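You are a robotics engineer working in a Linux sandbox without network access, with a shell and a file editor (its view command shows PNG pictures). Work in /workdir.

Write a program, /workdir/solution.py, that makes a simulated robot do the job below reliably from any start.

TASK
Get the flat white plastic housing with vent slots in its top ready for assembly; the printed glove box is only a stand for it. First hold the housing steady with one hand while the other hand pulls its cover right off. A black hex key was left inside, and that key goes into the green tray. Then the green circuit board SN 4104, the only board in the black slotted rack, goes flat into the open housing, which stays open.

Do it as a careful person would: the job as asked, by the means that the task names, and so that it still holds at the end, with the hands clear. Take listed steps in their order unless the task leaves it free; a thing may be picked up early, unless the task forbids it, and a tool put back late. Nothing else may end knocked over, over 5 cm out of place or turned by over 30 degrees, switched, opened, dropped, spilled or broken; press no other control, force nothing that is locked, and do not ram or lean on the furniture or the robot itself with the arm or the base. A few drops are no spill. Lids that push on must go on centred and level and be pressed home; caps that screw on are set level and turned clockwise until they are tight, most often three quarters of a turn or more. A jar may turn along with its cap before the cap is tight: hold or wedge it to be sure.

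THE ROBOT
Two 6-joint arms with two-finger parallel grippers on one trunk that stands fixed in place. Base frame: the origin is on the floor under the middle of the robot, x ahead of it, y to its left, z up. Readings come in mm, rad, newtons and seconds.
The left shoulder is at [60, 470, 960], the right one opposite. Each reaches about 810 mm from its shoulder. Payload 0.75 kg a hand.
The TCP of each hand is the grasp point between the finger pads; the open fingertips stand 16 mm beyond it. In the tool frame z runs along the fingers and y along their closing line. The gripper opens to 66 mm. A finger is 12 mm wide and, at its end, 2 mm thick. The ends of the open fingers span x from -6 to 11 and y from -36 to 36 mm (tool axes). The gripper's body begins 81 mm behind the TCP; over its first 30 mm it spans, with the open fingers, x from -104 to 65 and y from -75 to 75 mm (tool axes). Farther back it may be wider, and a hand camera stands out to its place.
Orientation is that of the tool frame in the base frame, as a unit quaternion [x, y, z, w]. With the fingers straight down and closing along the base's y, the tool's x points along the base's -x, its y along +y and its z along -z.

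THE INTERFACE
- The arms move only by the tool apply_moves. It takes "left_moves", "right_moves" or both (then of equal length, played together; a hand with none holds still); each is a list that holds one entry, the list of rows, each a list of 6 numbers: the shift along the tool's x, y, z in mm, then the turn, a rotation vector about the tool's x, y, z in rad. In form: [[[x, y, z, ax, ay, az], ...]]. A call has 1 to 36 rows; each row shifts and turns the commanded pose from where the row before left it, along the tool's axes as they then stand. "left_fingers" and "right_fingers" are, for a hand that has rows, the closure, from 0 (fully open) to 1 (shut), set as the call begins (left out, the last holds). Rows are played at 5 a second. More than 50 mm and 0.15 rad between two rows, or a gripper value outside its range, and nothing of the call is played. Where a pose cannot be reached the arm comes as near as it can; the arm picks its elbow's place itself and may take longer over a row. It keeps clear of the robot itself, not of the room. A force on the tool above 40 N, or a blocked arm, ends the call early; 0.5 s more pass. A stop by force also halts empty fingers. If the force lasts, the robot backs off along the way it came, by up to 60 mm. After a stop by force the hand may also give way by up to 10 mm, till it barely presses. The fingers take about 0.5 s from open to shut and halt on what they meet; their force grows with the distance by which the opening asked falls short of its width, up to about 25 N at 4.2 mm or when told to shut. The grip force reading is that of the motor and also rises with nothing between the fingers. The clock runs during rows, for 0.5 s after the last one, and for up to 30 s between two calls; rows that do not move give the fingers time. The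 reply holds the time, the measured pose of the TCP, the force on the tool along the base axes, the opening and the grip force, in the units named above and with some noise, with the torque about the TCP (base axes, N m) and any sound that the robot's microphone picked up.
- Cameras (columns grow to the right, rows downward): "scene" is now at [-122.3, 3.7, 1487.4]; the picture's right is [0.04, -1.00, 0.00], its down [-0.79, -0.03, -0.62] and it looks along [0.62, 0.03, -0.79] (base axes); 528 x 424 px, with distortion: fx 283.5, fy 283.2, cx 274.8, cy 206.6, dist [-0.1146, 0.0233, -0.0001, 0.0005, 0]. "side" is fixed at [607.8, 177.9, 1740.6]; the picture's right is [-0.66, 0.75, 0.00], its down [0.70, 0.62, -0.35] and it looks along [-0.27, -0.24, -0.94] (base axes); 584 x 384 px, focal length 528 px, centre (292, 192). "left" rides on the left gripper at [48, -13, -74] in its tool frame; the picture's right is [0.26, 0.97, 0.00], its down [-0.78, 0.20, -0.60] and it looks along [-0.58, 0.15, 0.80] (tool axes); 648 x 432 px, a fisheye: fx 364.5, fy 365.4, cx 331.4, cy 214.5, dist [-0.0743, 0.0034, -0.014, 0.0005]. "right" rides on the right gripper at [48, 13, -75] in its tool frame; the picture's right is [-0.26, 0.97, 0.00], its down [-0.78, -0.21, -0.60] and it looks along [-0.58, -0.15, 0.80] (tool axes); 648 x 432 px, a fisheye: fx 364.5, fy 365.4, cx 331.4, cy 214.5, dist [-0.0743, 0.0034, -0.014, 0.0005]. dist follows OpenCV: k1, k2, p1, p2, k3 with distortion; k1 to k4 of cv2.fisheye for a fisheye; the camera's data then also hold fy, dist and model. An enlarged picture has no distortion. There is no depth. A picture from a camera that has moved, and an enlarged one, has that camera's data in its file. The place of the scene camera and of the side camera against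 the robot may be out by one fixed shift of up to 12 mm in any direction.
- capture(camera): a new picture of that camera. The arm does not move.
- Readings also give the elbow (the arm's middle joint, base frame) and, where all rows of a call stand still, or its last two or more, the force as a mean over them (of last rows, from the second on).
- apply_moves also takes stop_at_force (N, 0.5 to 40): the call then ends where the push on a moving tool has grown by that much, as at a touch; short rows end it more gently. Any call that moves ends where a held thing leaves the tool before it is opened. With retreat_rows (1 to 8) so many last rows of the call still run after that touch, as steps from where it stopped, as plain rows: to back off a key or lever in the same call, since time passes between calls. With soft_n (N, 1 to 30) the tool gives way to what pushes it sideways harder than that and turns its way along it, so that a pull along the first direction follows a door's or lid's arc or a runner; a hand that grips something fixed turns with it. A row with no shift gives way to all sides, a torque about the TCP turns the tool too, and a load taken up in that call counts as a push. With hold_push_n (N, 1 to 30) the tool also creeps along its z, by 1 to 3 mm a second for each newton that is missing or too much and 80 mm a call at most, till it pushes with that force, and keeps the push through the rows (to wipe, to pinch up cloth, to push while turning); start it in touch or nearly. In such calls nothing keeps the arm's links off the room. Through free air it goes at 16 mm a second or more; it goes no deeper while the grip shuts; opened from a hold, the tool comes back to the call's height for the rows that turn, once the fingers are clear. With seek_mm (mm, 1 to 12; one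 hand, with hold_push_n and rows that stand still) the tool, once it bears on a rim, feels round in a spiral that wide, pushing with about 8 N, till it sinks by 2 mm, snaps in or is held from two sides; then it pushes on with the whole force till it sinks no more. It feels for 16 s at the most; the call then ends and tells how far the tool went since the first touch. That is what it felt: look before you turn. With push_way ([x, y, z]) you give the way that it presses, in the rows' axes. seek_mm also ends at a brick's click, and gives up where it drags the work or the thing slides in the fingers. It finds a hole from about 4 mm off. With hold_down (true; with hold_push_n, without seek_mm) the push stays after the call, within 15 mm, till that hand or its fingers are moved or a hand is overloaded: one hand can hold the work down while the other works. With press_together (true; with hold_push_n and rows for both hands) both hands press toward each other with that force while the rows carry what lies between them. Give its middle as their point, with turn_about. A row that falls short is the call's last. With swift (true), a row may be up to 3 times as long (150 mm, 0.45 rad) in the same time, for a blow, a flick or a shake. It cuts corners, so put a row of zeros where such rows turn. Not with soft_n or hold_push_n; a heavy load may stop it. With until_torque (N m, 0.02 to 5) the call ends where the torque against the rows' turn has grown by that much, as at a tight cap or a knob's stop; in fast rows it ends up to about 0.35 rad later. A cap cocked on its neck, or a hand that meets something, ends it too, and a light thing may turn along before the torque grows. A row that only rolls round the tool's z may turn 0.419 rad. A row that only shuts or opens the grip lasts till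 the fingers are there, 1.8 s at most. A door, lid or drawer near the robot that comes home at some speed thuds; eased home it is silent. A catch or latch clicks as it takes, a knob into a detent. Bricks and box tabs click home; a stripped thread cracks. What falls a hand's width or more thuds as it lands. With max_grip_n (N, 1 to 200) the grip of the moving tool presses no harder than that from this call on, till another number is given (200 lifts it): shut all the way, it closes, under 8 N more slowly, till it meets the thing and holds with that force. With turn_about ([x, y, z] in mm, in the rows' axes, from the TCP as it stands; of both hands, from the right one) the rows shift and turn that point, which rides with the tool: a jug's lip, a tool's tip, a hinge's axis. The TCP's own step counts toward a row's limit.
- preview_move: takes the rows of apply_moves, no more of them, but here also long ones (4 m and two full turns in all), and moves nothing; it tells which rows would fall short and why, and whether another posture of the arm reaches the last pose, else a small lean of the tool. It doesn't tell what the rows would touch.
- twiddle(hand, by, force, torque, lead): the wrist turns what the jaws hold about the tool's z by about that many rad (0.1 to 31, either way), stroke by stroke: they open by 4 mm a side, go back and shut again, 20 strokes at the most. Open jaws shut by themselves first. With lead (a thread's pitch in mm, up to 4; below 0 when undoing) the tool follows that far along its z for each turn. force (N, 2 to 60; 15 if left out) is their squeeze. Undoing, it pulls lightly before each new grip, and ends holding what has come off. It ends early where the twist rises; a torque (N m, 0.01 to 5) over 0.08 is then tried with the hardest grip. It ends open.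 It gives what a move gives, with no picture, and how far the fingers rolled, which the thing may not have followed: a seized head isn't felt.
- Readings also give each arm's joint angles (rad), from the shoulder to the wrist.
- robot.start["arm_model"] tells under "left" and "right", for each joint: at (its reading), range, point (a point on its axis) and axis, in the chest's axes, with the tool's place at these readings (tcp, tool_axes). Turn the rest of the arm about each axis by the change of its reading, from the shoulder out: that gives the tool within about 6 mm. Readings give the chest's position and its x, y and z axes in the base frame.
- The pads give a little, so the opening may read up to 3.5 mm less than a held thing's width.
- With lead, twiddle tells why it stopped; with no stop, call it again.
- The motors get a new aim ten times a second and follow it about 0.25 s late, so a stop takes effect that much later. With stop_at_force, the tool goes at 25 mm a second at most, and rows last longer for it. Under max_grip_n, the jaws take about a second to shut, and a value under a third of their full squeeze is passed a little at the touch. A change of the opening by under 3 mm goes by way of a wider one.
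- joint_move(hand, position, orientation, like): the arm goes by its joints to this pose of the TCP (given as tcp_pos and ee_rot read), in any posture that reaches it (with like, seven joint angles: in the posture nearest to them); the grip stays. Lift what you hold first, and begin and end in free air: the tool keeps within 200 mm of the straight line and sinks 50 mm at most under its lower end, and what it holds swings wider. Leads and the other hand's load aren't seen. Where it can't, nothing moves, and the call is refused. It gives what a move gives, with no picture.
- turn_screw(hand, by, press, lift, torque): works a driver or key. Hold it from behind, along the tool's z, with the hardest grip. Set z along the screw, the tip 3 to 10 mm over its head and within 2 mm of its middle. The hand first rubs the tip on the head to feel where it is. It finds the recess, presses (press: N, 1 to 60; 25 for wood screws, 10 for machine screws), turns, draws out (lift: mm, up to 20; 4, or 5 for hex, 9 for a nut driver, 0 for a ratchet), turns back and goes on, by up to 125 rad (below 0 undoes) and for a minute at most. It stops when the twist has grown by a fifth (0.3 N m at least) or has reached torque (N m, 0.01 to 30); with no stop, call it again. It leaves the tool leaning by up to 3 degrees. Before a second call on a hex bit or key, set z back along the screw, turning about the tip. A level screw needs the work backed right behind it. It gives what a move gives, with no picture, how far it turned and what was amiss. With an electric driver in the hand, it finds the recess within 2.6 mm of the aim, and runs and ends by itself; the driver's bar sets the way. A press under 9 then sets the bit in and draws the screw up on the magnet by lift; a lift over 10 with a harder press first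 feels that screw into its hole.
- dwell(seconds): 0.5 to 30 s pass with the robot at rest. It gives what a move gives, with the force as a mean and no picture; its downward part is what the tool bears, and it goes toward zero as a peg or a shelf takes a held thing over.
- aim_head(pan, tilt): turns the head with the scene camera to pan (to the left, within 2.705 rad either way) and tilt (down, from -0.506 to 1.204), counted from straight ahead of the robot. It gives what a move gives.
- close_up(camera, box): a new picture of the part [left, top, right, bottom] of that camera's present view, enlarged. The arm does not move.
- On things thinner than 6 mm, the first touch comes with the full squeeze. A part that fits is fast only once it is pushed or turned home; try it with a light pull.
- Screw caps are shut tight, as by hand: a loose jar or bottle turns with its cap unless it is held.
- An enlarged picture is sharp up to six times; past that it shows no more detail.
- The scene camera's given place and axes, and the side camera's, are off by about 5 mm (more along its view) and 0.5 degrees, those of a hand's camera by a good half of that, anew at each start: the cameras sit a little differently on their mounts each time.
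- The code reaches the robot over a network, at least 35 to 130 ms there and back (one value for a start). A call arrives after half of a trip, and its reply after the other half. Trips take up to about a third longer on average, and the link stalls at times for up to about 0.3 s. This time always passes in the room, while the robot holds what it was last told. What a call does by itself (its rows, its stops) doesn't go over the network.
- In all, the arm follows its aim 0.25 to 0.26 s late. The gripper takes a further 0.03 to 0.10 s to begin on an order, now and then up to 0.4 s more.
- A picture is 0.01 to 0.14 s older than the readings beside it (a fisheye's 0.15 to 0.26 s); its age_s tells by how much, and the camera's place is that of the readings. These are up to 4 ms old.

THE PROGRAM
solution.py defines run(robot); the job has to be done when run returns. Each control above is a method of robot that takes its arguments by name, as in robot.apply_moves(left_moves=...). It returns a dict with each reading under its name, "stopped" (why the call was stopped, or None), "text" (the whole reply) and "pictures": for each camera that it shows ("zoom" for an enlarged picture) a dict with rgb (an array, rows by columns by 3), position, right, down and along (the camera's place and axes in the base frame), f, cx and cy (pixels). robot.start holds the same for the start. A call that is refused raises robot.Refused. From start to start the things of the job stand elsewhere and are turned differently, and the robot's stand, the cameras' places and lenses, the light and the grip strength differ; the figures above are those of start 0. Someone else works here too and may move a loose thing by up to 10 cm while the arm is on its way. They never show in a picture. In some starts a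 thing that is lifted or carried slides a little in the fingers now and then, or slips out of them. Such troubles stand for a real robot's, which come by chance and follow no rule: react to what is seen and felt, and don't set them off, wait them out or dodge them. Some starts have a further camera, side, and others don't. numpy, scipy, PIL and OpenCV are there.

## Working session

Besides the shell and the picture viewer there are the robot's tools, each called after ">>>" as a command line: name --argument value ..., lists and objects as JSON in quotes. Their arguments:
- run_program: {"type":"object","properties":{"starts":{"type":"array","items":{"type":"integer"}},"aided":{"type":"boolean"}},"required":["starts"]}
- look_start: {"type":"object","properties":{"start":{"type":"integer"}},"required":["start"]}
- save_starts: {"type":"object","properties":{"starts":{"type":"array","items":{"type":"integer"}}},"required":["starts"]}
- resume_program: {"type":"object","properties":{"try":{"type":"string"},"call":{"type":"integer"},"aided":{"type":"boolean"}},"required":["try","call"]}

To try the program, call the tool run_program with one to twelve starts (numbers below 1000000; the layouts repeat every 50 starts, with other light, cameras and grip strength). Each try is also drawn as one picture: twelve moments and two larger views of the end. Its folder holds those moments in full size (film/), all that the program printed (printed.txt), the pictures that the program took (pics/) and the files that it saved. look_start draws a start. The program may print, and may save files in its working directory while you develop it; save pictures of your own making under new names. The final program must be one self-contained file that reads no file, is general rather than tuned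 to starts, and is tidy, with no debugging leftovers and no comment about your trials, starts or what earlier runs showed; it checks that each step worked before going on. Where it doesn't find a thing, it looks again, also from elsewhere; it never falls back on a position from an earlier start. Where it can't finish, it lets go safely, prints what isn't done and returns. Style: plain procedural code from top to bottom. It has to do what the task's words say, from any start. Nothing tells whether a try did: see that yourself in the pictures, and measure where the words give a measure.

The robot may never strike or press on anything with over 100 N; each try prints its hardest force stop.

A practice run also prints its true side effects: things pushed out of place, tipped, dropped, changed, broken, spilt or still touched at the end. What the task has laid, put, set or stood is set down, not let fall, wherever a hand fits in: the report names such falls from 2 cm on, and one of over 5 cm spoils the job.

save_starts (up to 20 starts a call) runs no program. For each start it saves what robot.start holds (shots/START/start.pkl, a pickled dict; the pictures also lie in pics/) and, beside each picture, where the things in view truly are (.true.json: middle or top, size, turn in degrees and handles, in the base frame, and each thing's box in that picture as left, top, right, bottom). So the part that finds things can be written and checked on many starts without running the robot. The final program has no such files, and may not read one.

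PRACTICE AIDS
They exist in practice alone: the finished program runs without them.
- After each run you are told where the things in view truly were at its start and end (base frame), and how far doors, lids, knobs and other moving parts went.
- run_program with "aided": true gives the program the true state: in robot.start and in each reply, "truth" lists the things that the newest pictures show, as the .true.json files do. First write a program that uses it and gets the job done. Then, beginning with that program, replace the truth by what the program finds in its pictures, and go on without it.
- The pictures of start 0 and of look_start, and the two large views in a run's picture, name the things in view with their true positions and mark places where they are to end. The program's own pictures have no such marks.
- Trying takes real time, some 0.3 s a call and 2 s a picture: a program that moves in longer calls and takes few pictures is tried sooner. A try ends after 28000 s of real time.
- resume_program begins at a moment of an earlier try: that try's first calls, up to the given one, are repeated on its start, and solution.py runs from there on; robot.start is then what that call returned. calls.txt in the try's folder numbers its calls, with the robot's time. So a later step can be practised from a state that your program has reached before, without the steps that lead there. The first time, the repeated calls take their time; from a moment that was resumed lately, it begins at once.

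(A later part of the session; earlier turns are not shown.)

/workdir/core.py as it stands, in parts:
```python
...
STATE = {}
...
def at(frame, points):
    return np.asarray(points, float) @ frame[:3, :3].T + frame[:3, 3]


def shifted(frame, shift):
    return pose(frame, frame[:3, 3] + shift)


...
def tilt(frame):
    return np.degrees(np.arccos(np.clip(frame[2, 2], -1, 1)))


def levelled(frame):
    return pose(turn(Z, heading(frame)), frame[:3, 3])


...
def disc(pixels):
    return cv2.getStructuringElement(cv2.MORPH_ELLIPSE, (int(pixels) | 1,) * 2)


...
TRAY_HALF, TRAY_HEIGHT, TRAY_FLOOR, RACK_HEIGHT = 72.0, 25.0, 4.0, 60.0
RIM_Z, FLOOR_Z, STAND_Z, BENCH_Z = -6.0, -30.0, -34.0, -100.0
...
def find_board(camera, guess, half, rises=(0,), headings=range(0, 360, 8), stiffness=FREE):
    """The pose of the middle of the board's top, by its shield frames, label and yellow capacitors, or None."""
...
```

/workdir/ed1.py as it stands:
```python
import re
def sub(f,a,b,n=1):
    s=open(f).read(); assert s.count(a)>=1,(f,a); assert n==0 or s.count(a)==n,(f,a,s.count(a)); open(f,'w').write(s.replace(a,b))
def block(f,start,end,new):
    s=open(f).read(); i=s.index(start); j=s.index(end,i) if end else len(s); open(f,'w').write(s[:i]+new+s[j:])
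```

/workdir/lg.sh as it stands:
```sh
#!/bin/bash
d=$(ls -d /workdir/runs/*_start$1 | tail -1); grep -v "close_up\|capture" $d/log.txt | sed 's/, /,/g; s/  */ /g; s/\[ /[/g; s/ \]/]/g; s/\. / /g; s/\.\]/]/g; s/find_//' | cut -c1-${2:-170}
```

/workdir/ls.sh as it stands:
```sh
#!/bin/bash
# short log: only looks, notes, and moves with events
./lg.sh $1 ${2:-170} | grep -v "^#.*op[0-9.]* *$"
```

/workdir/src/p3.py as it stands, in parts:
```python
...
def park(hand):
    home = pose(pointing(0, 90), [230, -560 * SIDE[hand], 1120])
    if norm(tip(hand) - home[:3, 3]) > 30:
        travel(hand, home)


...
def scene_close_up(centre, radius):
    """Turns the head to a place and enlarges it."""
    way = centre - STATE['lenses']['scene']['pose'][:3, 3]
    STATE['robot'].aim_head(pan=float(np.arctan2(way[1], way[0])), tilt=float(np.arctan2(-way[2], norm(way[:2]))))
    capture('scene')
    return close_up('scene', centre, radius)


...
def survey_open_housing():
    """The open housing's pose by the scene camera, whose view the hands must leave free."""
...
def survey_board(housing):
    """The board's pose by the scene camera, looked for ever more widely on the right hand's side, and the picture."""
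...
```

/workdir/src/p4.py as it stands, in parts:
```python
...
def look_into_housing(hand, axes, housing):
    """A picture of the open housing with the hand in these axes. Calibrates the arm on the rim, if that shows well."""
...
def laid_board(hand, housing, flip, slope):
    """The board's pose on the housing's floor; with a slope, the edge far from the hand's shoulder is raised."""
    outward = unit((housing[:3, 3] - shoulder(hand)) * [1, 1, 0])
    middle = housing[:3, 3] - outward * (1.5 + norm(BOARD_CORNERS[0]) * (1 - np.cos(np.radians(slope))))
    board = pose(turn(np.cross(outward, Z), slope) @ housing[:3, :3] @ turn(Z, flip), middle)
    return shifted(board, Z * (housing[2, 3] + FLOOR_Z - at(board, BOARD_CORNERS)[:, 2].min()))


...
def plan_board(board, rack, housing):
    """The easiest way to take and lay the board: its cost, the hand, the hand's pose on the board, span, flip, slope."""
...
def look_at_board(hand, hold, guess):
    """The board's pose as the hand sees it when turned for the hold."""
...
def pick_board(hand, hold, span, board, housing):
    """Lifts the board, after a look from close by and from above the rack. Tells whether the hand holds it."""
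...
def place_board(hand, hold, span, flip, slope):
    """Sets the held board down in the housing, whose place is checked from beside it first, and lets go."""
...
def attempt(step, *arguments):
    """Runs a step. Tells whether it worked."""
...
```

```bash
cd /workdir && cat > e4.py <<'E'
from ed1 import *
block('src/p3.py','def survey_board','def view_poses','''def survey_board(housing):
    """The board's pose by the scene camera, sought in the housing and then ever more widely, and the picture.

    The picture has a further layer that marks what is black, like the rack, or close to black.
    """
    searches = [([0, 0, FLOOR_Z], 110, (0, 20), (-4, 0, 4, 176, 180, 184))]
    searches += [([30, aside, BENCH_Z + RACK_HEIGHT / 2], 300, (0,), range(0, 360, 8)) for aside in (-290, -100, -480)]
    for shift, half, rises, headings in searches:
        plane = shifted(housing, shift)
        camera = scene_close_up(plane[:3, 3], min(half, 280))
        board = find_board(camera, plane, half, rises, headings)
        if board is not None and BENCH_Z - 18 < board[2, 3] - STATE['top'] < 40:
            black = cv2.erode(camera['grey'], disc(7)) < 0.55 * np.percentile(camera['grey'], 75)
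            return levelled(board) if tilt(board) < 5 else board, dict(camera, black=black)
    raise RuntimeError('the circuit board is not in sight')


''')
block('src/p4.py','def board_lies_in','# -------','''def lies_flat_in(board, housing):
    return tilt(board) < 5 and norm(board[:3, 3] - at(housing, Z * FLOOR_Z)) < 18


def move_board():
    """Lays the board into the housing from wherever it lies. Tells whether it lies flat there."""
    housing = survey_open_housing()
    board, rack = survey_board(housing)
    if lies_flat_in(board, housing):
        return True
    looked = None
    for _ in range(3):
        cost, hand, hold, span, flip, slope = plan_board(board, rack, housing)
        if hand == looked:
            break
        if looked:
            park(looked)
        if not attempt(look_into_housing, hand, laid_board(hand, housing, flip, 0) @ hold, housing):
            look_into_housing(hand, laid_board(hand, housing, flip, slope) @ hold, housing)
        board, looked = look_at_board(hand, hold, board), hand
    if cost > 500:
        raise RuntimeError('the board lies where no hand can grip it')
    STATE['failed_grips'].append((hand, span))
    if not pick_board(hand, hold, span, board, housing):
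        return False
    STATE['failed_grips'].pop()
    place_board(hand, hold, span, flip, slope)
    park(hand)
    housing = survey_open_housing()
    return lies_flat_in(survey_board(housing)[0], housing)


''')
E
python3 e4.py && ./mk.sh exp.py && for s in 9 33; do echo "#### $s"; ./ls.sh $s 150 | sed -n '/== move_board/,$p' | grep "plan_board\|DROP\|rim_close\|R\[\|H\[" | sed 's/array//' | cut -c1-140; done
```

```text
#### 9
 = plan_board (25,'right',([0 , 0.6,-0.8]),35.5,0,0)
 16 rim_close_by [387.6 39.1 907.5] h1.3 t0.8 15.4 
 = plan_board (26,'right',([0 , 0.6,-0.8]),35.5,0,0)
Trouble? DROP at -245 right True
 = plan_board (42,'right',([0 , 0.5,-0.9]),35.5,0,0)
 22 rim_close_by [390 37.2 911.6] h0.5 t0.2 16.7 
 = plan_board (49,'right',([-0 ,-0.5,-0.9]),35.5,180,0)
#175 304s r n4 [431 -216 864] lag[-2.1 -1.8 0.7] d479 F10 op35.0 B[407,-229,850]/-90/24 R[392,-227,830]/-90/0 
Trouble? DROP at -110 right True
 = plan_board (18,'right',([-0 ,-0.4,-0.9]),35.5,180,0)
 28 rim_close_by [390.4 37.4 911.5] h0.3 t0.2 18.0 
 = plan_board (192,'right',([0 , 0.5,-0.9]),35.5,0,0)
Trouble? DROP at -45 right True
 = plan_board (40,'left',([0.6, 0 ,-0.8]),23.0,0,0)
 35 rim_close_by None 5.4 
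 = plan_board (17,'left',([-0 ,-0.6,-0.8]),35.5,0,0)
Trouble? DROP at -145 left True
 = plan_board (22,'right',([0 , 0.6,-0.8]),35.5,0,0)
 41 rim_close_by [390.1 38.9 911.3] h0.6 t0.1 14.7 
 = plan_board (22,'right',([0 , 0.6,-0.8]),35.5,0,0)
Trouble? DROP at -180 right True
 = plan_board (32,'right',([0 , 0.6,-0.8]),35.5,0,0)
 47 rim_close_by [391.4 38.3 911.9] h0.6 t0.3 14.2 
 = plan_board (58,'right',([0 , 0.6,-0.8]),35.5,0,0)
#### 33
 = plan_board (34,'right',([0 , 0.7,-0.7]),35.5,0,0)
 16 rim_close_by [435.8 40.7 902.2] h-1.3 t1.3 14.9 
 = plan_board (32,'right',([0 , 0.7,-0.7]),35.5,0,0)
Trouble? DROP at -245 right True
 = plan_board (52,'right',([-0 ,-0.6,-0.8]),35.5,180,0)
 22 rim_close_by [427.6 43.6 898.9] h0.4 t0.1 11.9 
 = plan_board (52,'right',([-0 ,-0.6,-0.8]),35.5,180,0)
Trouble? DROP at -110 right True
 = plan_board (298,'right',([0 , 0.7,-0.7]),35.5,0,0)
 28 rim_close_by [429.3 44.6 900.2] h0.2 t0.2 16.7 
 = plan_board (223,'right',([0 , 0.6,-0.8]),35.5,0,0)
Trouble? DROP at -45 right True
 = plan_board (23,'left',([-0 ,-0.6,-0.8]),35.5,0,0)
 34 rim_close_by [426.8 42.9 898.8] h0.4 t1.2 7.2 
 = plan_board (25,'left',([-0 ,-0.6,-0.8]),35.5,0,0)
Trouble? DROP at -145 left True
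 = plan_board (29,'right',([0 , 0.7,-0.7]),35.5,0,0)
 40 rim_close_by [428.3 43.3 898.5] h0.4 t0.0 16.3 
 = plan_board (28,'right',([0 , 0.7,-0.7]),35.5,0,0)
Trouble? DROP at -180 right True
 = plan_board (38,'right',([0 , 0.7,-0.7]),35.5,0,0)
 46 rim_close_by [428.2 44 899.2] h0.4 t0.1 17.0 
 = plan_board (39,'right',([0 , 0.7,-0.7]),35.5,0,0)
#296 576s rP n4 [453 56 882] lag[-3.8 0.3 -4.2] d542 F8 op34.9 H[417,48,880]/-90/0 B[420,46,883]/-90/0 K[442,30,872]/-91/0 
#297 578s r n0 [453 56 881] lag[-3.7 -0.3 -3.5] d541 F9 op44.2 H[420,48,880]/-89/0 B[422,47,883]/-90/0 K[444,30,872]/-91/0 
```

>>> run_program --starts '[105,108,109,110,111,113,115,116,117,119,120,121]' --aided true

```text
start 105: the program ran to its end; ended at 323 s after 189 calls; force stops 0; side effects: none; picture: runs/036_start105/film.png
truly, at the start (base frame, mm): board housing middle [440.0, -55.0, 880.0], turned -90.0 degrees; green pass tray top [429.0, 244.0, 804.0], turned 96.0 degrees; circuit board middle [458.0, -325.0, 868.0], turned -90.0 degrees; near housing well top [440.0, -55.0, 870.0], turned -90.0 degrees; housing cover middle [440.0, -55.0, 897.0], turned -90.0 degrees; board rack middle [440.0, -325.0, 830.0], turned -90.0 degrees; pass tray middle [429.0, 244.0, 812.0], turned 96.0 degrees; box of nitrile gloves middle [440.0, -55.0, 833.0], turned -90.0 degrees; firmware button middle [635.0, -345.0, 833.0], slid to -0.0 (shut 0.0, open 4.0); radio module middle [632.0, 70.0, 819.0], turned -2.0 degrees; belt direction switch middle [628.0, 350.0, 886.0], turned to -25.0 degrees (shut -25.0, open 25.0); parts tray middle [632.0, -25.0, 811.0], turned -90.0 degrees
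truly, at the end (base frame, mm): board housing middle [440.0, -59.0, 880.0], turned -89.0 degrees; hex key middle [428.0, 230.0, 806.0], turned -90.0 degrees; green pass tray top [430.0, 243.0, 804.0], turned 96.0 degrees; circuit board middle [441.0, -59.0, 878.0], turned -89.0 degrees; near housing well top [440.0, -59.0, 870.0], turned -89.0 degrees; housing cover middle [435.0, 491.0, 803.0], turned -75.0 degrees; board rack middle [440.0, -325.0, 830.0], turned -90.0 degrees
truly, parts that move: firmware button slides from 0 (shut) to 4 (open) mm: -0 at the start, -0 to -0 on the way, -0 at the end; belt direction switch turns from -25 (shut) to 25 (open) degrees: -25 at the start, -25 to -25 on the way, -25 at the end; shuttle switch turns from -25 (shut) to 25 (open) degrees: -25 at the start, -25 to -25 on the way, -25 at the end; belt stop button slides from 0 (shut) to 4 (open) mm: -0 at the start, -0 to -0 on the way, -0 at the end; reset button slides from 0 (shut) to 4 (open) mm: -0 at the start, -0 to -0 on the way, -0 at the end; belt start button slides from 0 (shut) to 4 (open) mm: -0 at the start, -0 to -0 on the way, -0 at the end; main switch turns from 0 (shut) to 90 (open) degrees: 90 at the start, 90 to 90 on the way, 90 at the end; kitchen scale tare button slides from 0 (shut) to 2 (open) mm: -0 at the start, -0 to -0 on the way, -0 at the end
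Done: the cover is off, the key is in the tray and the board lies in the housing.

start 108: the program ran to its end; ended at 315 s after 186 calls; force stops 0; side effects: none; picture: runs/036_start108/film.png
truly, at the start (base frame, mm): board housing middle [460.0, 50.0, 880.0], turned -90.0 degrees; green pass tray top [433.0, 307.0, 804.0], turned 53.0 degrees; circuit board middle [479.0, -220.0, 868.0], turned -90.0 degrees; near housing well top [460.0, 50.0, 870.0], turned -90.0 degrees; housing cover middle [460.0, 50.0, 897.0], turned -90.0 degrees; board rack middle [460.0, -220.0, 830.0], turned -90.0 degrees; box of nitrile gloves middle [460.0, 50.0, 833.0], turned -90.0 degrees; pass tray middle [433.0, 307.0, 812.0], turned 53.0 degrees; parts tray middle [652.0, 80.0, 811.0], turned -90.0 degrees; firmware button middle [685.0, -345.0, 833.0], slid to -0.0 (shut 0.0, open 4.0)
truly, at the end (base frame, mm): board housing middle [455.0, 32.0, 880.0], turned -88.0 degrees; hex key middle [439.0, 305.0, 806.0], turned -90.0 degrees; green pass tray top [433.0, 306.0, 804.0], turned 53.0 degrees; circuit board middle [452.0, 34.0, 878.0], turned -88.0 degrees; near housing well top [455.0, 32.0, 870.0], turned -88.0 degrees; housing cover middle [468.0, 564.0, 803.0], turned -60.0 degrees
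truly, parts that move: firmware button slides from 0 (shut) to 4 (open) mm: -0 at the start, -0 to -0 on the way, -0 at the end; belt direction switch turns from -25 (shut) to 25 (open) degrees: -25 at the start, -25 to -25 on the way, -25 at the end; shuttle switch turns from -25 (shut) to 25 (open) degrees: -25 at the start, -25 to -25 on the way, -25 at the end; belt stop button slides from 0 (shut) to 4 (open) mm: -0 at the start, -0 to -0 on the way, -0 at the end; belt start button slides from 0 (shut) to 4 (open) mm: -0 at the start, -0 to -0 on the way, -0 at the end; reset button slides from 0 (shut) to 4 (open) mm: -0 at the start, -0 to -0 on the way, -0 at the end; belt speed dial turns from 0 (shut) to 180 (open) degrees: 90 at the start, 90 to 90 on the way, 90 at the end; main switch turns from 0 (shut) to 90 (open) degrees: 90 at the start, 90 to 90 on the way, 90 at the end
Done: the cover is off, the key is in the tray and the board lies in the housing.

start 109: the program ran to its end; ended at 316 s after 187 calls; force stops 0; side effects: none; picture: runs/036_start109/film.png
truly, at the start (base frame, mm): board housing middle [390.0, 42.0, 880.0], turned -90.0 degrees; green pass tray top [328.0, 276.0, 804.0], turned 176.0 degrees; circuit board middle [409.0, -228.0, 868.0], turned -90.0 degrees; near housing well top [390.0, 42.0, 870.0], turned -90.0 degrees; housing cover middle [390.0, 42.0, 897.0], turned -90.0 degrees; board rack middle [390.0, -228.0, 830.0], turned -90.0 degrees; box of nitrile gloves middle [390.0, 42.0, 833.0], turned -90.0 degrees; pass tray middle [328.0, 276.0, 812.0], turned 176.0 degrees; belt direction switch middle [578.0, 400.0, 886.0], turned to -25.0 degrees (shut -25.0, open 25.0); radio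 module middle [582.0, 167.0, 819.0], turned -2.0 degrees; firmware button middle [585.0, -295.0, 833.0], slid to -0.0 (shut 0.0, open 4.0); parts tray middle [582.0, 72.0, 811.0], turned -90.0 degrees; belt stop button middle [590.0, 460.0, 868.0], slid to -0.0 (shut 0.0, open 4.0); shuttle switch middle [653.0, 400.0, 886.0], turned to -25.0 degrees (shut -25.0, open 25.0); belt start button middle [590.0, 515.0, 868.0], slid to -0.0 (shut 0.0, open 4.0); reset button middle [662.0, 460.0, 868.0], slid to -0.0 (shut 0.0, open 4.0)
truly, at the end (base frame, mm): board housing middle [388.0, 40.0, 880.0], turned -90.0 degrees; hex key middle [330.0, 280.0, 806.0], turned -90.0 degrees; green pass tray top [329.0, 275.0, 804.0], turned 176.0 degrees; circuit board middle [388.0, 40.0, 878.0], turned -90.0 degrees; near housing well top [388.0, 40.0, 870.0], turned -90.0 degrees; housing cover middle [369.0, 528.0, 803.0], turned -61.0 degrees; pass tray middle [329.0, 275.0, 812.0], turned 176.0 degrees; main switch middle [595.0, 585.0, 874.0], turned to 90.0 degrees (shut 0.0, open 90.0)
truly, parts that move: belt direction switch turns from -25 (shut) to 25 (open) degrees: -25 at the start, -25 to -25 on the way, -25 at the end; firmware button slides from 0 (shut) to 4 (open) mm: -0 at the start, -0 to -0 on the way, -0 at the end; belt stop button slides from 0 (shut) to 4 (open) mm: -0 at the start, -0 to -0 on the way, -0 at the end; shuttle switch turns from -25 (shut) to 25 (open) degrees: -25 at the start, -25 to -25 on the way, -25 at the end; belt start button slides from 0 (shut) to 4 (open) mm: -0 at the start, -0 to -0 on the way, -0 at the end; reset button slides from 0 (shut) to 4 (open) mm: -0 at the start, -0 to -0 on the way, -0 at the end; main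 switch turns from 0 (shut) to 90 (open) degrees: 90 at the start, 90 to 90 on the way, 90 at the end; belt speed dial turns from 0 (shut) to 180 (open) degrees: 90 at the start, 90 to 90 on the way, 90 at the end
Done: the cover is off, the key is in the tray and the board lies in the housing.

start 110: the program ran to its end; ended at 324 s after 185 calls; force stops 0; side effects: none; picture: runs/036_start110/film.png
truly, at the start (base frame, mm): board housing middle [440.0, -66.0, 880.0], turned -90.0 degrees; green pass tray top [378.0, 230.0, 804.0], turned -61.0 degrees; circuit board middle [458.0, -336.0, 868.0], turned -90.0 degrees; near housing well top [440.0, -66.0, 870.0], turned -90.0 degrees; housing cover middle [440.0, -66.0, 897.0], turned -90.0 degrees; pass tray middle [378.0, 230.0, 812.0], turned -61.0 degrees; board rack middle [440.0, -336.0, 830.0], turned -90.0 degrees; box of nitrile gloves middle [440.0, -66.0, 833.0], turned -90.0 degrees; radio module middle [632.0, 59.0, 819.0], turned -2.0 degrees; firmware button middle [635.0, -345.0, 833.0], slid to -0.0 (shut 0.0, open 4.0); parts tray middle [632.0, -35.0, 811.0], turned -90.0 degrees; belt direction switch middle [628.0, 350.0, 886.0], turned to -25.0 degrees (shut -25.0, open 25.0)
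truly, at the end (base frame, mm): board housing middle [435.0, -53.0, 880.0], turned -90.0 degrees; hex key middle [381.0, 225.0, 806.0], turned -90.0 degrees; green pass tray top [379.0, 229.0, 804.0], turned -61.0 degrees; circuit board middle [433.0, -54.0, 878.0], turned -89.0 degrees; near housing well top [435.0, -53.0, 870.0], turned -90.0 degrees; housing cover middle [420.0, 486.0, 803.0], turned -62.0 degrees; board rack middle [440.0, -336.0, 830.0], turned -90.0 degrees
truly, parts that move: firmware button slides from 0 (shut) to 4 (open) mm: -0 at the start, -0 to -0 on the way, -0 at the end; belt direction switch turns from -25 (shut) to 25 (open) degrees: -25 at the start, -25 to -25 on the way, -25 at the end; belt stop button slides from 0 (shut) to 4 (open) mm: -0 at the start, -0 to -0 on the way, -0 at the end; reset button slides from 0 (shut) to 4 (open) mm: -0 at the start, -0 to -0 on the way, -0 at the end; belt start button slides from 0 (shut) to 4 (open) mm: -0 at the start, -0 to -0 on the way, -0 at the end; shuttle switch turns from -25 (shut) to 25 (open) degrees: -25 at the start, -25 to -25 on the way, -25 at the end; belt speed dial turns from 0 (shut) to 180 (open) degrees: 90 at the start, 90 to 90 on the way, 90 at the end; main switch turns from 0 (shut) to 90 (open) degrees: 90 at the start, 90 to 90 on the way, 90 at the end
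Done: the cover is off, the key is in the tray and the board lies in the housing.

start 111: the program ran to its end; ended at 322 s after 194 calls; force stops 0; side effects: none; picture: runs/036_start111/film.png
truly, at the start (base frame, mm): board housing middle [440.0, 54.0, 880.0], turned -90.0 degrees; green pass tray top [371.0, 302.0, 804.0], turned 173.0 degrees; circuit board middle [459.0, -216.0, 868.0], turned -90.0 degrees; near housing well top [440.0, 54.0, 870.0], turned -90.0 degrees; housing cover middle [440.0, 54.0, 897.0], turned -90.0 degrees; board rack middle [440.0, -216.0, 830.0], turned -90.0 degrees; box of nitrile gloves middle [440.0, 54.0, 833.0], turned -90.0 degrees; pass tray middle [371.0, 302.0, 812.0], turned 173.0 degrees; parts tray middle [632.0, 84.0, 811.0], turned -90.0 degrees; firmware button middle [635.0, -295.0, 833.0], slid to -0.0 (shut 0.0, open 4.0); radio module middle [632.0, 179.0, 819.0], turned -2.0 degrees
truly, at the end (base frame, mm): board housing middle [441.0, 48.0, 880.0], turned -88.0 degrees; hex key middle [366.0, 299.0, 806.0], turned -90.0 degrees; green pass tray top [371.0, 302.0, 804.0], turned 173.0 degrees; circuit board middle [439.0, 46.0, 878.0], turned -89.0 degrees; near housing well top [441.0, 48.0, 870.0], turned -88.0 degrees; housing cover middle [424.0, 540.0, 803.0], turned -61.0 degrees; pass tray middle [371.0, 302.0, 812.0], turned 173.0 degrees
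truly, parts that move: firmware button slides from 0 (shut) to 4 (open) mm: -0 at the start, -0 to -0 on the way, -0 at the end; belt direction switch turns from -25 (shut) to 25 (open) degrees: -25 at the start, -25 to -25 on the way, -25 at the end; shuttle switch turns from -25 (shut) to 25 (open) degrees: -25 at the start, -25 to -25 on the way, -25 at the end; belt stop button slides from 0 (shut) to 4 (open) mm: -0 at the start, -0 to -0 on the way, -0 at the end; reset button slides from 0 (shut) to 4 (open) mm: -0 at the start, -0 to -0 on the way, -0 at the end; belt start button slides from 0 (shut) to 4 (open) mm: -0 at the start, -0 to -0 on the way, -0 at the end; belt speed dial turns from 0 (shut) to 180 (open) degrees: 90 at the start, 90 to 90 on the way, 90 at the end; main switch turns from 0 (shut) to 90 (open) degrees: 90 at the start, 90 to 90 on the way, 90 at the end
Done: the cover is off, the key is in the tray and the board lies in the housing.

start 113: the program ran to its end; ended at 401 s after 207 calls; force stops 0; side effects: hex key tipped; picture: runs/036_start113/film.png
truly, at the start (base frame, mm): board housing middle [390.0, 139.0, 880.0], turned -90.0 degrees; green pass tray top [369.0, 375.0, 804.0], turned -10.0 degrees; circuit board middle [408.0, -131.0, 868.0], turned -90.0 degrees; near housing well top [390.0, 139.0, 870.0], turned -90.0 degrees; board rack middle [390.0, -131.0, 830.0], turned -90.0 degrees; housing cover middle [390.0, 139.0, 897.0], turned -90.0 degrees; box of nitrile gloves middle [390.0, 139.0, 833.0], turned -90.0 degrees; pass tray middle [369.0, 375.0, 812.0], turned -10.0 degrees; belt direction switch middle [578.0, 400.0, 886.0], turned to -25.0 degrees (shut -25.0, open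 25.0); parts tray middle [582.0, 169.0, 811.0], turned -90.0 degrees; firmware button middle [585.0, -295.0, 833.0], slid to -0.0 (shut 0.0, open 4.0); belt stop button middle [590.0, 460.0, 868.0], slid to -0.0 (shut 0.0, open 4.0); radio module middle [582.0, 264.0, 819.0], turned -2.0 degrees; belt start button middle [590.0, 515.0, 868.0], slid to -0.0 (shut 0.0, open 4.0); shuttle switch middle [653.0, 400.0, 886.0], turned to -25.0 degrees (shut -25.0, open 25.0)
truly, at the end (base frame, mm): board housing middle [367.0, 108.0, 880.0], turned -89.0 degrees; hex key middle [337.0, 145.0, 887.0], turned -101.0 degrees; green pass tray top [369.0, 375.0, 804.0], turned -10.0 degrees; circuit board middle [408.0, -131.0, 868.0], turned -90.0 degrees; near housing well top [367.0, 108.0, 870.0], turned -89.0 degrees; housing cover middle [382.0, 633.0, 803.0], turned -75.0 degrees; pass tray middle [369.0, 375.0, 812.0], turned -10.0 degrees; main switch middle [595.0, 585.0, 874.0], turned to 90.0 degrees (shut 0.0, open 90.0); belt start button middle [590.0, 515.0, 868.0], slid to -0.0 (shut 0.0, open 4.0)
truly, parts that move: belt direction switch turns from -25 (shut) to 25 (open) degrees: -25 at the start, -25 to -25 on the way, -25 at the end; firmware button slides from 0 (shut) to 4 (open) mm: -0 at the start, -0 to -0 on the way, -0 at the end; belt stop button slides from 0 (shut) to 4 (open) mm: -0 at the start, -0 to -0 on the way, -0 at the end; belt start button slides from 0 (shut) to 4 (open) mm: -0 at the start, -0 to -0 on the way, -0 at the end; shuttle switch turns from -25 (shut) to 25 (open) degrees: -25 at the start, -25 to -25 on the way, -25 at the end; main switch turns from 0 (shut) to 90 (open) degrees: 90 at the start, 90 to 90 on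 the way, 90 at the end; reset button slides from 0 (shut) to 4 (open) mm: -0 at the start, -0 to -0 on the way, -0 at the end; belt speed dial turns from 0 (shut) to 180 (open) degrees: 90 at the start, 90 to 90 on the way, 90 at the end
Trouble: the left hand has lost what it held.
Not done: put the key into the tray, lay the board into the housing.

start 115: the program ran to its end; ended at 312 s after 193 calls; force stops 0; side effects: none; picture: runs/036_start115/film.png
truly, at the start (base frame, mm): board housing middle [490.0, 74.0, 880.0], turned -90.0 degrees; green pass tray top [433.0, 346.0, 804.0], turned 76.0 degrees; circuit board middle [509.0, -196.0, 868.0], turned -90.0 degrees; near housing well top [490.0, 74.0, 870.0], turned -90.0 degrees; housing cover middle [490.0, 74.0, 897.0], turned -90.0 degrees; board rack middle [490.0, -196.0, 830.0], turned -90.0 degrees; pass tray middle [433.0, 346.0, 812.0], turned 76.0 degrees; box of nitrile gloves middle [490.0, 74.0, 833.0], turned -90.0 degrees; belt direction switch middle [678.0, 300.0, 886.0], turned to -25.0 degrees (shut -25.0, open 25.0); radio module middle [682.0, 199.0, 819.0], turned -2.0 degrees; belt stop button middle [690.0, 360.0, 868.0], slid to -0.0 (shut 0.0, open 4.0); parts tray middle [682.0, 104.0, 811.0], turned -90.0 degrees; belt start button middle [690.0, 415.0, 868.0], slid to -0.0 (shut 0.0, open 4.0); shuttle switch middle [753.0, 300.0, 886.0], turned to -25.0 degrees (shut -25.0, open 25.0)
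truly, at the end (base frame, mm): board housing middle [478.0, 41.0, 880.0], turned -87.0 degrees; hex key middle [435.0, 344.0, 806.0], turned -89.0 degrees; green pass tray top [433.0, 346.0, 804.0], turned 76.0 degrees; circuit board middle [475.0, 39.0, 878.0], turned -87.0 degrees; near housing well top [478.0, 41.0, 870.0], turned -87.0 degrees; housing cover middle [488.0, 562.0, 803.0], turned -60.0 degrees; pass tray middle [433.0, 346.0, 812.0], turned 76.0 degrees
truly, parts that move: belt direction switch turns from -25 (shut) to 25 (open) degrees: -25 at the start, -25 to -25 on the way, -25 at the end; belt stop button slides from 0 (shut) to 4 (open) mm: -0 at the start, -0 to -0 on the way, -0 at the end; belt start button slides from 0 (shut) to 4 (open) mm: -0 at the start, -0 to -0 on the way, -0 at the end; shuttle switch turns from -25 (shut) to 25 (open) degrees: -25 at the start, -25 to -25 on the way, -25 at the end; reset button slides from 0 (shut) to 4 (open) mm: -0 at the start, -0 to -0 on the way, -0 at the end; belt speed dial turns from 0 (shut) to 180 (open) degrees: 90 at the start, 90 to 90 on the way, 90 at the end; main switch turns from 0 (shut) to 90 (open) degrees: 90 at the start, 90 to 90 on the way, 90 at the end; emergency stop button slides from 0 (shut) to 8 (open) mm: 0 at the start, 0 to 0 on the way, 0 at the end
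Done: the cover is off, the key is in the tray and the board lies in the housing.

start 116: the program ran to its end; ended at 381 s after 217 calls; force stops 0; side effects: none; picture: runs/036_start116/film.png
truly, at the start (base frame, mm): board housing middle [490.0, 1.0, 880.0], turned -90.0 degrees; green pass tray top [452.0, 324.0, 804.0], turned 45.0 degrees; circuit board middle [509.0, -269.0, 868.0], turned -90.0 degrees; near housing well top [490.0, 1.0, 870.0], turned -90.0 degrees; housing cover middle [490.0, 1.0, 897.0], turned -90.0 degrees; board rack middle [490.0, -269.0, 830.0], turned -90.0 degrees; box of nitrile gloves middle [490.0, 1.0, 833.0], turned -90.0 degrees; pass tray middle [452.0, 324.0, 812.0], turned 45.0 degrees; firmware button middle [685.0, -295.0, 833.0], slid to -0.0 (shut 0.0, open 4.0)
truly, at the end (base frame, mm): board housing middle [495.0, -9.0, 880.0], turned -88.0 degrees; hex key middle [460.0, 321.0, 806.0], turned -104.0 degrees; green pass tray top [454.0, 323.0, 804.0], turned 45.0 degrees; circuit board middle [491.0, -9.0, 878.0], turned -89.0 degrees; near housing well top [495.0, -9.0, 870.0], turned -88.0 degrees; housing cover middle [476.0, 590.0, 803.0], turned -75.0 degrees; pass tray middle [454.0, 323.0, 812.0], turned 45.0 degrees
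truly, parts that move: firmware button slides from 0 (shut) to 4 (open) mm: -0 at the start, -0 to -0 on the way, -0 at the end; belt direction switch turns from -25 (shut) to 25 (open) degrees: -25 at the start, -25 to -25 on the way, -25 at the end; shuttle switch turns from -25 (shut) to 25 (open) degrees: -25 at the start, -25 to -25 on the way, -25 at the end; belt stop button slides from 0 (shut) to 4 (open) mm: -0 at the start, -0 to -0 on the way, -0 at the end; reset button slides from 0 (shut) to 4 (open) mm: -0 at the start, -0 to -0 on the way, -0 at the end; belt start button slides from 0 (shut) to 4 (open) mm: -0 at the start, -0 to -0 on the way, -0 at the end; main switch turns from 0 (shut) to 90 (open) degrees: 90 at the start, 90 to 90 on the way, 90 at the end; belt speed dial turns from 0 (shut) to 180 (open) degrees: 90 at the start, 90 to 90 on the way, 90 at the end
Trouble: the left hand has lost what it held.
Done: the cover is off, the key is in the tray and the board lies in the housing.

start 117: the program ran to its end; ended at 334 s after 198 calls; force stops 0; side effects: none; picture: runs/036_start117/film.png
truly, at the start (base frame, mm): board housing middle [390.0, 124.0, 880.0], turned -90.0 degrees; green pass tray top [375.0, 356.0, 804.0], turned 137.0 degrees; circuit board middle [408.0, -146.0, 868.0], turned -90.0 degrees; near housing well top [390.0, 124.0, 870.0], turned -90.0 degrees; board rack middle [390.0, -146.0, 830.0], turned -90.0 degrees; housing cover middle [390.0, 124.0, 897.0], turned -90.0 degrees; box of nitrile gloves middle [390.0, 124.0, 833.0], turned -90.0 degrees; pass tray middle [375.0, 356.0, 812.0], turned 137.0 degrees; belt direction switch middle [578.0, 350.0, 886.0], turned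 to -25.0 degrees (shut -25.0, open 25.0); radio module middle [582.0, 249.0, 819.0], turned -2.0 degrees; belt stop button middle [590.0, 410.0, 868.0], slid to -0.0 (shut 0.0, open 4.0); parts tray middle [582.0, 154.0, 811.0], turned -90.0 degrees; shuttle switch middle [653.0, 350.0, 886.0], turned to -25.0 degrees (shut -25.0, open 25.0); firmware button middle [585.0, -345.0, 833.0], slid to -0.0 (shut 0.0, open 4.0); belt start button middle [590.0, 465.0, 868.0], slid to -0.0 (shut 0.0, open 4.0); reset button middle [662.0, 410.0, 868.0], slid to -0.0 (shut 0.0, open 4.0)
truly, at the end (base frame, mm): board housing middle [384.0, 93.0, 880.0], turned -90.0 degrees; hex key middle [377.0, 361.0, 806.0], turned -91.0 degrees; green pass tray top [376.0, 355.0, 804.0], turned 137.0 degrees; circuit board middle [382.0, 93.0, 878.0], turned -90.0 degrees; near housing well top [384.0, 93.0, 870.0], turned -90.0 degrees; housing cover middle [374.0, 629.0, 803.0], turned -76.0 degrees; pass tray middle [376.0, 355.0, 812.0], turned 137.0 degrees
truly, parts that move: belt direction switch turns from -25 (shut) to 25 (open) degrees: -25 at the start, -25 to -25 on the way, -25 at the end; belt stop button slides from 0 (shut) to 4 (open) mm: -0 at the start, -0 to -0 on the way, -0 at the end; shuttle switch turns from -25 (shut) to 25 (open) degrees: -25 at the start, -25 to -25 on the way, -25 at the end; firmware button slides from 0 (shut) to 4 (open) mm: -0 at the start, -0 to -0 on the way, -0 at the end; belt start button slides from 0 (shut) to 4 (open) mm: -0 at the start, -0 to -0 on the way, -0 at the end; reset button slides from 0 (shut) to 4 (open) mm: -0 at the start, -0 to -0 on the way, -0 at the end; main switch turns from 0 (shut) to 90 (open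) degrees: 90 at the start, 90 to 90 on the way, 90 at the end; belt speed dial turns from 0 (shut) to 180 (open) degrees: 90 at the start, 90 to 90 on the way, 90 at the end
Done: the cover is off, the key is in the tray and the board lies in the housing.

start 119: the program ran to its end; ended at 331 s after 192 calls; force stops 0; side effects: none; picture: runs/036_start119/film.png
truly, at the start (base frame, mm): board housing middle [490.0, 43.0, 880.0], turned -90.0 degrees; green pass tray top [525.0, 288.0, 804.0], turned 178.0 degrees; circuit board middle [508.0, -227.0, 868.0], turned -90.0 degrees; near housing well top [490.0, 43.0, 870.0], turned -90.0 degrees; housing cover middle [490.0, 43.0, 897.0], turned -90.0 degrees; box of nitrile gloves middle [490.0, 43.0, 833.0], turned -90.0 degrees; board rack middle [490.0, -227.0, 830.0], turned -90.0 degrees; pass tray middle [525.0, 288.0, 812.0], turned 178.0 degrees; belt direction switch middle [678.0, 300.0, 886.0], turned to -25.0 degrees (shut -25.0, open 25.0)
truly, at the end (base frame, mm): board housing middle [481.0, 12.0, 880.0], turned -89.0 degrees; hex key middle [525.0, 276.0, 806.0], turned -90.0 degrees; green pass tray top [525.0, 287.0, 804.0], turned 178.0 degrees; circuit board middle [478.0, 12.0, 878.0], turned -89.0 degrees; near housing well top [481.0, 12.0, 870.0], turned -89.0 degrees; housing cover middle [479.0, 546.0, 803.0], turned -76.0 degrees
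truly, parts that move: belt direction switch turns from -25 (shut) to 25 (open) degrees: -25 at the start, -25 to -25 on the way, -25 at the end; shuttle switch turns from -25 (shut) to 25 (open) degrees: -25 at the start, -25 to -25 on the way, -25 at the end; belt stop button slides from 0 (shut) to 4 (open) mm: -0 at the start, -0 to -0 on the way, -0 at the end; belt start button slides from 0 (shut) to 4 (open) mm: -0 at the start, -0 to -0 on the way, -0 at the end; reset button slides from 0 (shut) to 4 (open) mm: -0 at the start, -0 to -0 on the way, -0 at the end; belt speed dial turns from 0 (shut) to 180 (open) degrees: 90 at the start, 90 to 90 on the way, 90 at the end; firmware button slides from 0 (shut) to 4 (open) mm: -0 at the start, -0 to -0 on the way, -0 at the end; main switch turns from 0 (shut) to 90 (open) degrees: 90 at the start, 90 to 90 on the way, 90 at the end
Done: the cover is off, the key is in the tray and the board lies in the housing.

start 120: the program ran to its end; ended at 398 s after 270 calls; force stops 0; side effects: none; picture: runs/036_start120/film.png
truly, at the start (base frame, mm): board housing middle [440.0, 81.0, 880.0], turned -90.0 degrees; green pass tray top [447.0, 316.0, 804.0], turned 147.0 degrees; circuit board middle [459.0, -189.0, 868.0], turned -90.0 degrees; near housing well top [440.0, 81.0, 870.0], turned -90.0 degrees; housing cover middle [440.0, 81.0, 897.0], turned -90.0 degrees; pass tray middle [447.0, 316.0, 812.0], turned 147.0 degrees; box of nitrile gloves middle [440.0, 81.0, 833.0], turned -90.0 degrees; belt direction switch middle [628.0, 350.0, 886.0], turned to -25.0 degrees (shut -25.0, open 25.0); board rack middle [440.0, -189.0, 830.0], turned -90.0 degrees; belt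 stop button middle [640.0, 410.0, 868.0], slid to -0.0 (shut 0.0, open 4.0); belt start button middle [640.0, 465.0, 868.0], slid to -0.0 (shut 0.0, open 4.0); radio module middle [632.0, 206.0, 819.0], turned -2.0 degrees; shuttle switch middle [703.0, 350.0, 886.0], turned to -25.0 degrees (shut -25.0, open 25.0); reset button middle [712.0, 410.0, 868.0], slid to -0.0 (shut 0.0, open 4.0); main switch middle [645.0, 535.0, 874.0], turned to 90.0 degrees (shut 0.0, open 90.0); parts tray middle [632.0, 111.0, 811.0], turned -90.0 degrees
truly, at the end (base frame, mm): board housing middle [429.0, 52.0, 880.0], turned -85.0 degrees; hex key middle [451.0, 313.0, 806.0], turned -86.0 degrees; green pass tray top [447.0, 316.0, 804.0], turned 147.0 degrees; circuit board middle [425.0, 51.0, 878.0], turned -85.0 degrees; near housing well top [429.0, 52.0, 870.0], turned -85.0 degrees; housing cover middle [444.0, 584.0, 803.0], turned -77.0 degrees
truly, parts that move: belt direction switch turns from -25 (shut) to 25 (open) degrees: -25 at the start, -25 to -25 on the way, -25 at the end; belt stop button slides from 0 (shut) to 4 (open) mm: -0 at the start, -0 to -0 on the way, -0 at the end; belt start button slides from 0 (shut) to 4 (open) mm: -0 at the start, -0 to -0 on the way, -0 at the end; shuttle switch turns from -25 (shut) to 25 (open) degrees: -25 at the start, -25 to -25 on the way, -25 at the end; reset button slides from 0 (shut) to 4 (open) mm: -0 at the start, -0 to -0 on the way, -0 at the end; main switch turns from 0 (shut) to 90 (open) degrees: 90 at the start, 90 to 90 on the way, 90 at the end; belt speed dial turns from 0 (shut) to 180 (open) degrees: 90 at the start, 90 to 90 on the way, 90 at the end; firmware button slides from 0 (shut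) to 4 (open) mm: -0 at the start, -0 to -0 on the way, -0 at the end
Done: the cover is off, the key is in the tray and the board lies in the housing.

start 121: the program ran to its end; ended at 310 s after 187 calls; force stops 0; side effects: none; picture: runs/036_start121/film.png
truly, at the start (base frame, mm): board housing middle [390.0, 111.0, 880.0], turned -90.0 degrees; green pass tray top [390.0, 352.0, 804.0], turned 49.0 degrees; circuit board middle [408.0, -159.0, 868.0], turned -90.0 degrees; near housing well top [390.0, 111.0, 870.0], turned -90.0 degrees; housing cover middle [390.0, 111.0, 897.0], turned -90.0 degrees; board rack middle [390.0, -159.0, 830.0], turned -90.0 degrees; box of nitrile gloves middle [390.0, 111.0, 833.0], turned -90.0 degrees; pass tray middle [390.0, 352.0, 812.0], turned 49.0 degrees; belt direction switch middle [578.0, 350.0, 886.0], turned to -25.0 degrees (shut -25.0, open 25.0); radio module middle [582.0, 236.0, 819.0], turned -2.0 degrees; parts tray middle [582.0, 141.0, 811.0], turned -90.0 degrees; belt stop button middle [590.0, 410.0, 868.0], slid to -0.0 (shut 0.0, open 4.0); shuttle switch middle [653.0, 350.0, 886.0], turned to -25.0 degrees (shut -25.0, open 25.0); belt start button middle [590.0, 465.0, 868.0], slid to -0.0 (shut 0.0, open 4.0); reset button middle [662.0, 410.0, 868.0], slid to -0.0 (shut 0.0, open 4.0); firmware button middle [585.0, -345.0, 833.0], slid to -0.0 (shut 0.0, open 4.0)
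truly, at the end (base frame, mm): board housing middle [374.0, 79.0, 880.0], turned -89.0 degrees; hex key middle [387.0, 351.0, 806.0], turned -93.0 degrees; green pass tray top [391.0, 351.0, 804.0], turned 49.0 degrees; circuit board middle [372.0, 79.0, 878.0], turned -88.0 degrees; near housing well top [374.0, 79.0, 870.0], turned -89.0 degrees; housing cover middle [389.0, 631.0, 803.0], turned -75.0 degrees; pass tray middle [391.0, 351.0, 812.0], turned 49.0 degrees; main switch middle [595.0, 535.0, 874.0], turned to 90.0 degrees (shut 0.0, open 90.0)
truly, parts that move: belt direction switch turns from -25 (shut) to 25 (open) degrees: -25 at the start, -25 to -25 on the way, -25 at the end; belt stop button slides from 0 (shut) to 4 (open) mm: -0 at the start, -0 to -0 on the way, -0 at the end; shuttle switch turns from -25 (shut) to 25 (open) degrees: -25 at the start, -25 to -25 on the way, -25 at the end; belt start button slides from 0 (shut) to 4 (open) mm: -0 at the start, -0 to -0 on the way, -0 at the end; reset button slides from 0 (shut) to 4 (open) mm: -0 at the start, -0 to -0 on the way, -0 at the end; firmware button slides from 0 (shut) to 4 (open) mm: -0 at the start, -0 to -0 on the way, -0 at the end; main switch turns from 0 (shut) to 90 (open) degrees: 90 at the start, 90 to 90 on the way, 90 at the end; belt speed dial turns from 0 (shut) to 180 (open) degrees: 90 at the start, 90 to 90 on the way, 90 at the end
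Done: the cover is off, the key is in the tray and the board lies in the housing.
```

```bash
cd /workdir; ./lg.sh 113 150 | sed -n '/== pick_key/,$p' | head -44; echo; ./lg.sh 116 150 | sed -n '/== pick_key/,/Trouble/p' | head -16; echo; ./ls.sh 120 130 | grep -v "^#.*[KC]\[" | head -50
```

```text
== pick_key
#118 198s l n4 [363 89 944] lag[-2.8 -0.5 -1.9] d456 F7 op66.0 
#119 200s l n1 [362 89 925] lag[-2.2 -0.3 -3] d448 F7 op66.0 
 18 fit_key [359.6 87.6 877.8] h67.8 t180.0 (0.9,59,230) 
#121 201s l n1 [360 88 911] lag[-0.8 -0.1 -0.4] d444 F8 op19.6 
#122 202s l n3 [360 87 891] lag[-0.6 0.7 -0.1] d438 F8 op19.6 
#123 204s lP n4 [360 87 878] lag[-0.6 1.1 0.4] d434 F7 op19.6 G[389,135,833]/-90/0 
#124 205s lP n1 [361 86 878] lag[-0.8 1.3 -1.2] d434 F10 op19.5 
#125 206s lP n1 [361 86 878] lag[-1.2 1.8 -3.1] d434 F10 op19.5 
#126 207s l n1 [361 86 878] lag[-0 0.1 -0.1] d434 F15 op19.5 
#127 210s l n0 [361 86 878] lag[-0.5 0.3 -0.1] d435 F7 op5.2 H[367,108,880]/-89/0 K[372,107,872]/-89/0 
#128 212s l n6 [361 85 913] lag[0 0.8 -2] d446 F9 op5.2 K[372,106,907]/-89/0 
== place_key
Trouble: the left hand has lost what it held.
#130 216s l n2 [366 182 945] lag[-1.4 2.4 -2.9] d399 F10 op0.0 K[337,145,887]/-101/162 
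#132 225s l n38 [230 556 1121] lag[0.2 3.5 -1.2] d418 F10 op0.0 
== move_key
 19 rim [370.4 99.4 905.3] h0.7 t0.0 6.0 
 20 tray [384.4 371.6 817.8] h79.4 t0.0 (166,163,26180) 
#140 241s l n40 [379 117 991] lag[-0.8 0 0.8] d474 F16 op66.2 
 21 rim_close_by [371 100.1 905] h0.7 t0.1 17.5 
 = calibrate left [0.7 0.7 -0.3] [0 0 0] -> [0.7 0 -0.9 -1 0.6 0.6] [4.9 -6 1.6]
 22 fit_key [351.9 126.7 877.8] h82.1 t0.0 (0.8,67,200) 
 23 key [351.9 126.7 877.8] h82.1 t0.0 
 = key_grip (array([0 , 0.2,-1]),20)
== pick_key
#143 253s l n44 [353 126 940] lag[-1.3 0.9 0.9] d508 F15 op66.2 
#144 254s l n1 [354 124 923] lag[-1.8 2.7 -1.4] d503 F8 op66.2 
 24 fit_key None (0.49,64,216) 
#146 255s l n1 [355 123 942] lag[-1.7 0.7 -1.2] d513 F8 op66.2 
#147 260s l n22 [229 559 1122] lag[0.5 1.1 -1.7] d419 F13 op66.2 
== move_key
 25 rim [370.4 99.5 905.3] h0.7 t0.0 6.0 
 26 tray [384.4 371.7 817.8] h79.4 t0.0 (166,163,26196) 
#155 276s l n40 [378 117 990] lag[0.5 -0.1 2] d472 F16 op66.2 
 27 rim_close_by [370.6 98.8 905.6] h0.8 t0.2 15.5 
 = calibrate left [0.3 -0.7 0.3] [-0.2 0.1 0.1] -> [0.7 0.1 -0.9 -1.1 0.6 0.6] [4.6 -5.9 1.7]
 28 fit_key [351.9 126.7 877.8] h82.1 t0.0 (0.8,76,233) 
 29 key [351.9 126.7 877.8] h82.1 t0.0 
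 = key_grip (array([0 , 0.2,-1]),20)
== pick_key
#158 288s l n44 [353 126 942] lag[-0.8 0.4 -0.7] d508 F19 op66.2 
#159 289s l n1 [352 127 924] lag[-0.2 0.1 -3] d500 F8 op66.2 
 30 fit_key None (0.45,74,226) 

== pick_key
#116 201s l n4 [437 -23 952] lag[-1.7 -0.6 0.8] d572 F27 op65.9 
#117 202s l n1 [437 -24 932] lag[-1.8 0.9 0.8] d568 F6 op65.9 
 18 fit_key [433.9 -23.3 886.9] h60.4 t180.0 (0.9,59,172) 
#119 204s l n1 [435 -24 923] lag[-1 0.9 -1.8] d563 F32 op13.9 
#120 205s l n3 [435 -22 902] lag[-1.4 -1.4 -1] d559 F8 op13.9 
#121 207s lP n4 [436 -23 889] lag[-2.4 -0.1 0] d558 F9 op13.9 
#122 208s lP n1 [437 -24 889] lag[-2.6 0.4 -1.8] d558 F12 op13.8 
#123 209s lP n1 [437 -24 888] lag[-2.6 0.8 -3.2] d558 F14 op13.8 
#124 210s l n1 [437 -24 889] lag[-0 0.2 -0.8] d558 F26 op13.8 
#125 212s l n0 [437 -25 889] lag[-0.6 0.6 -1] d559 F8 op4.9 K[466,-20,872]/-104/0 
Trouble: the left hand has lost what it held.
== pick_key
#139 244s l n5 [447 15 953] lag[-0.9 -0.1 -1] d556 F8 op65.9 
#140 245s l n1 [446 14 932] lag[0.7 1 0.1] d552 F8 op65.9 
 24 fit_key [436.8 -24.1 886.9] h55.1 t180.0 (0.77,71,210) 

 = calibrate_mount True
 = calibrate_mount True
== open_housing
 0 cover [434.3 81.7 910.8] h0.4 t0.7 
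 1 cover [432.7 81.2 911.2] h0.3 t0.2 
 2 cover [432.1 80.9 896.6] h-2.7 t1.1 
 = calibrate left [-0.6 -0.3 -14.5] [1.1 0.2 -3] -> [-0.3 -1 -0 1.3 -1.4 1.3] [-11.3 1.7 2.6]
 3 cover [434.9 80.1 910.9] h0.5 t0.7 H[441,79,880]/-90/0 C[441,79,897]/-90/0
 4 cover [433.3 79.5 911.3] h0.3 t0.1 
 5 cover [445.3 80 900.2] h-2.4 t1.3 
 = calibrate right [11.9 0.4 -10.9] [0.9 -1 -2.7] -> [0.3 -0.9 -0.4 1.8 0.2 -3.7] [-2.1 -5 5.1]
 6 cover [438.1 80.8 912] h2.1 t0.2 
 7 right_wall [433.4 71.6 911.2] h-0.1 t0.0 0.6060606060606061 
 8 cover [442.3 102.5 912] h2.7 t0.3 
 9 right_wall None 0.2727272727272727 
 10 cover [443.7 102.4 911.6] h3.0 t0.7 
 11 cover [442.6 101.7 911.3] h2.9 t0.2 
 12 cover [442.5 100.7 897.4] h-0.1 t1.1 
 = calibrate left [-0.2 -1.1 -13.7] [1 0.3 -3] -> [-0.4 -1 0 1.4 -1.4 1.2] [-11.8 1.4 2.5]
 13 cover [443.4 101.4 911.7] h2.8 t0.2 
 14 cover [443.2 100.6 911.1] h2.8 t0.2 
 15 cover [453.9 100.8 901] h0.3 t0.7 
 = calibrate right [10.8 0.3 -10.2] [0.2 -0.7 -2.5] -> [0.3 -0.8 -0.3 2 -0.3 -3.2] [-1.6 -6.8 4.1]
 16 cover [441.5 124 912.1] h1.9 t0.3 K[449,97,872]/-87/0
 17 right_wall [443.2 99.2 911.2] h3.2 t0.0 0.9444444444444444 
== hold_housing
 18 right_wall [443.4 96.8 911.2] h3.2 t0.0 0.9722222222222222 
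#145 173s l n25 [230 561 1117] lag[-0.4 -0.7 3.1] d424 F8 op55.9 H[448,98,881]/-86/2 
 19 tray [444 315.6 823.7] h57.3 t0.0 (172,160,26765) 
 = choose_cover_spot (array([445 ,556.6,811.2]),-75)
== pull_cover
 21 cover [441.4 124.5 911.9] h2.5 t1.6 
== lay_cover
#176 230s rP n14 [397 -20 893] lag[-0.6 -0.7 0.3] d490 F21 op3.3 H[421,52,884]/-86/3 
#177 232s r n0 [396 -20 894] lag[-0.4 -0.7 -0.1] d490 F15 op14.0 H[421,53,880]/-86/0 
 22 cover None K[421,53,872]/-86/0
== move_key
 23 rim [413.8 53.6 911.2] h4.5 t0.0 5.9 
 24 tray [444.2 315.8 823.7] h57.4 t0.0 (172,160,26750) 
 25 rim_close_by [414.6 54.6 909.5] h4.7 t0.1 14.9 
 = calibrate left [0.8 1 -1.7] [-0.1 0.1 0.2] -> [-0.3 -0.9 0.1 1.3 -1.5 1.1] [-12.3 0.8 4.5]
 26 fit_key [399.7 41.4 883.7] h85.0 t180.0 (0.92,99,247) 
 27 key [399.7 41.4 883.7] h85.0 t180.0 
 = key_grip (array([0 ,-0.3,-0.9]),20)
== pick_key
 28 fit_key [399.7 41.7 883.7] h51.1 t180.0 (0.9,51,220) 
== place_key
 29 green_around True ((0.39),(0.973)) 
 30 tray [440.7 315.6 836.2] h57.4 t0.0 (158,152,23397) 
 31 fit_key [430.8 301 817.7] h-95.4 t180.0 (0.96,77,158) 
```

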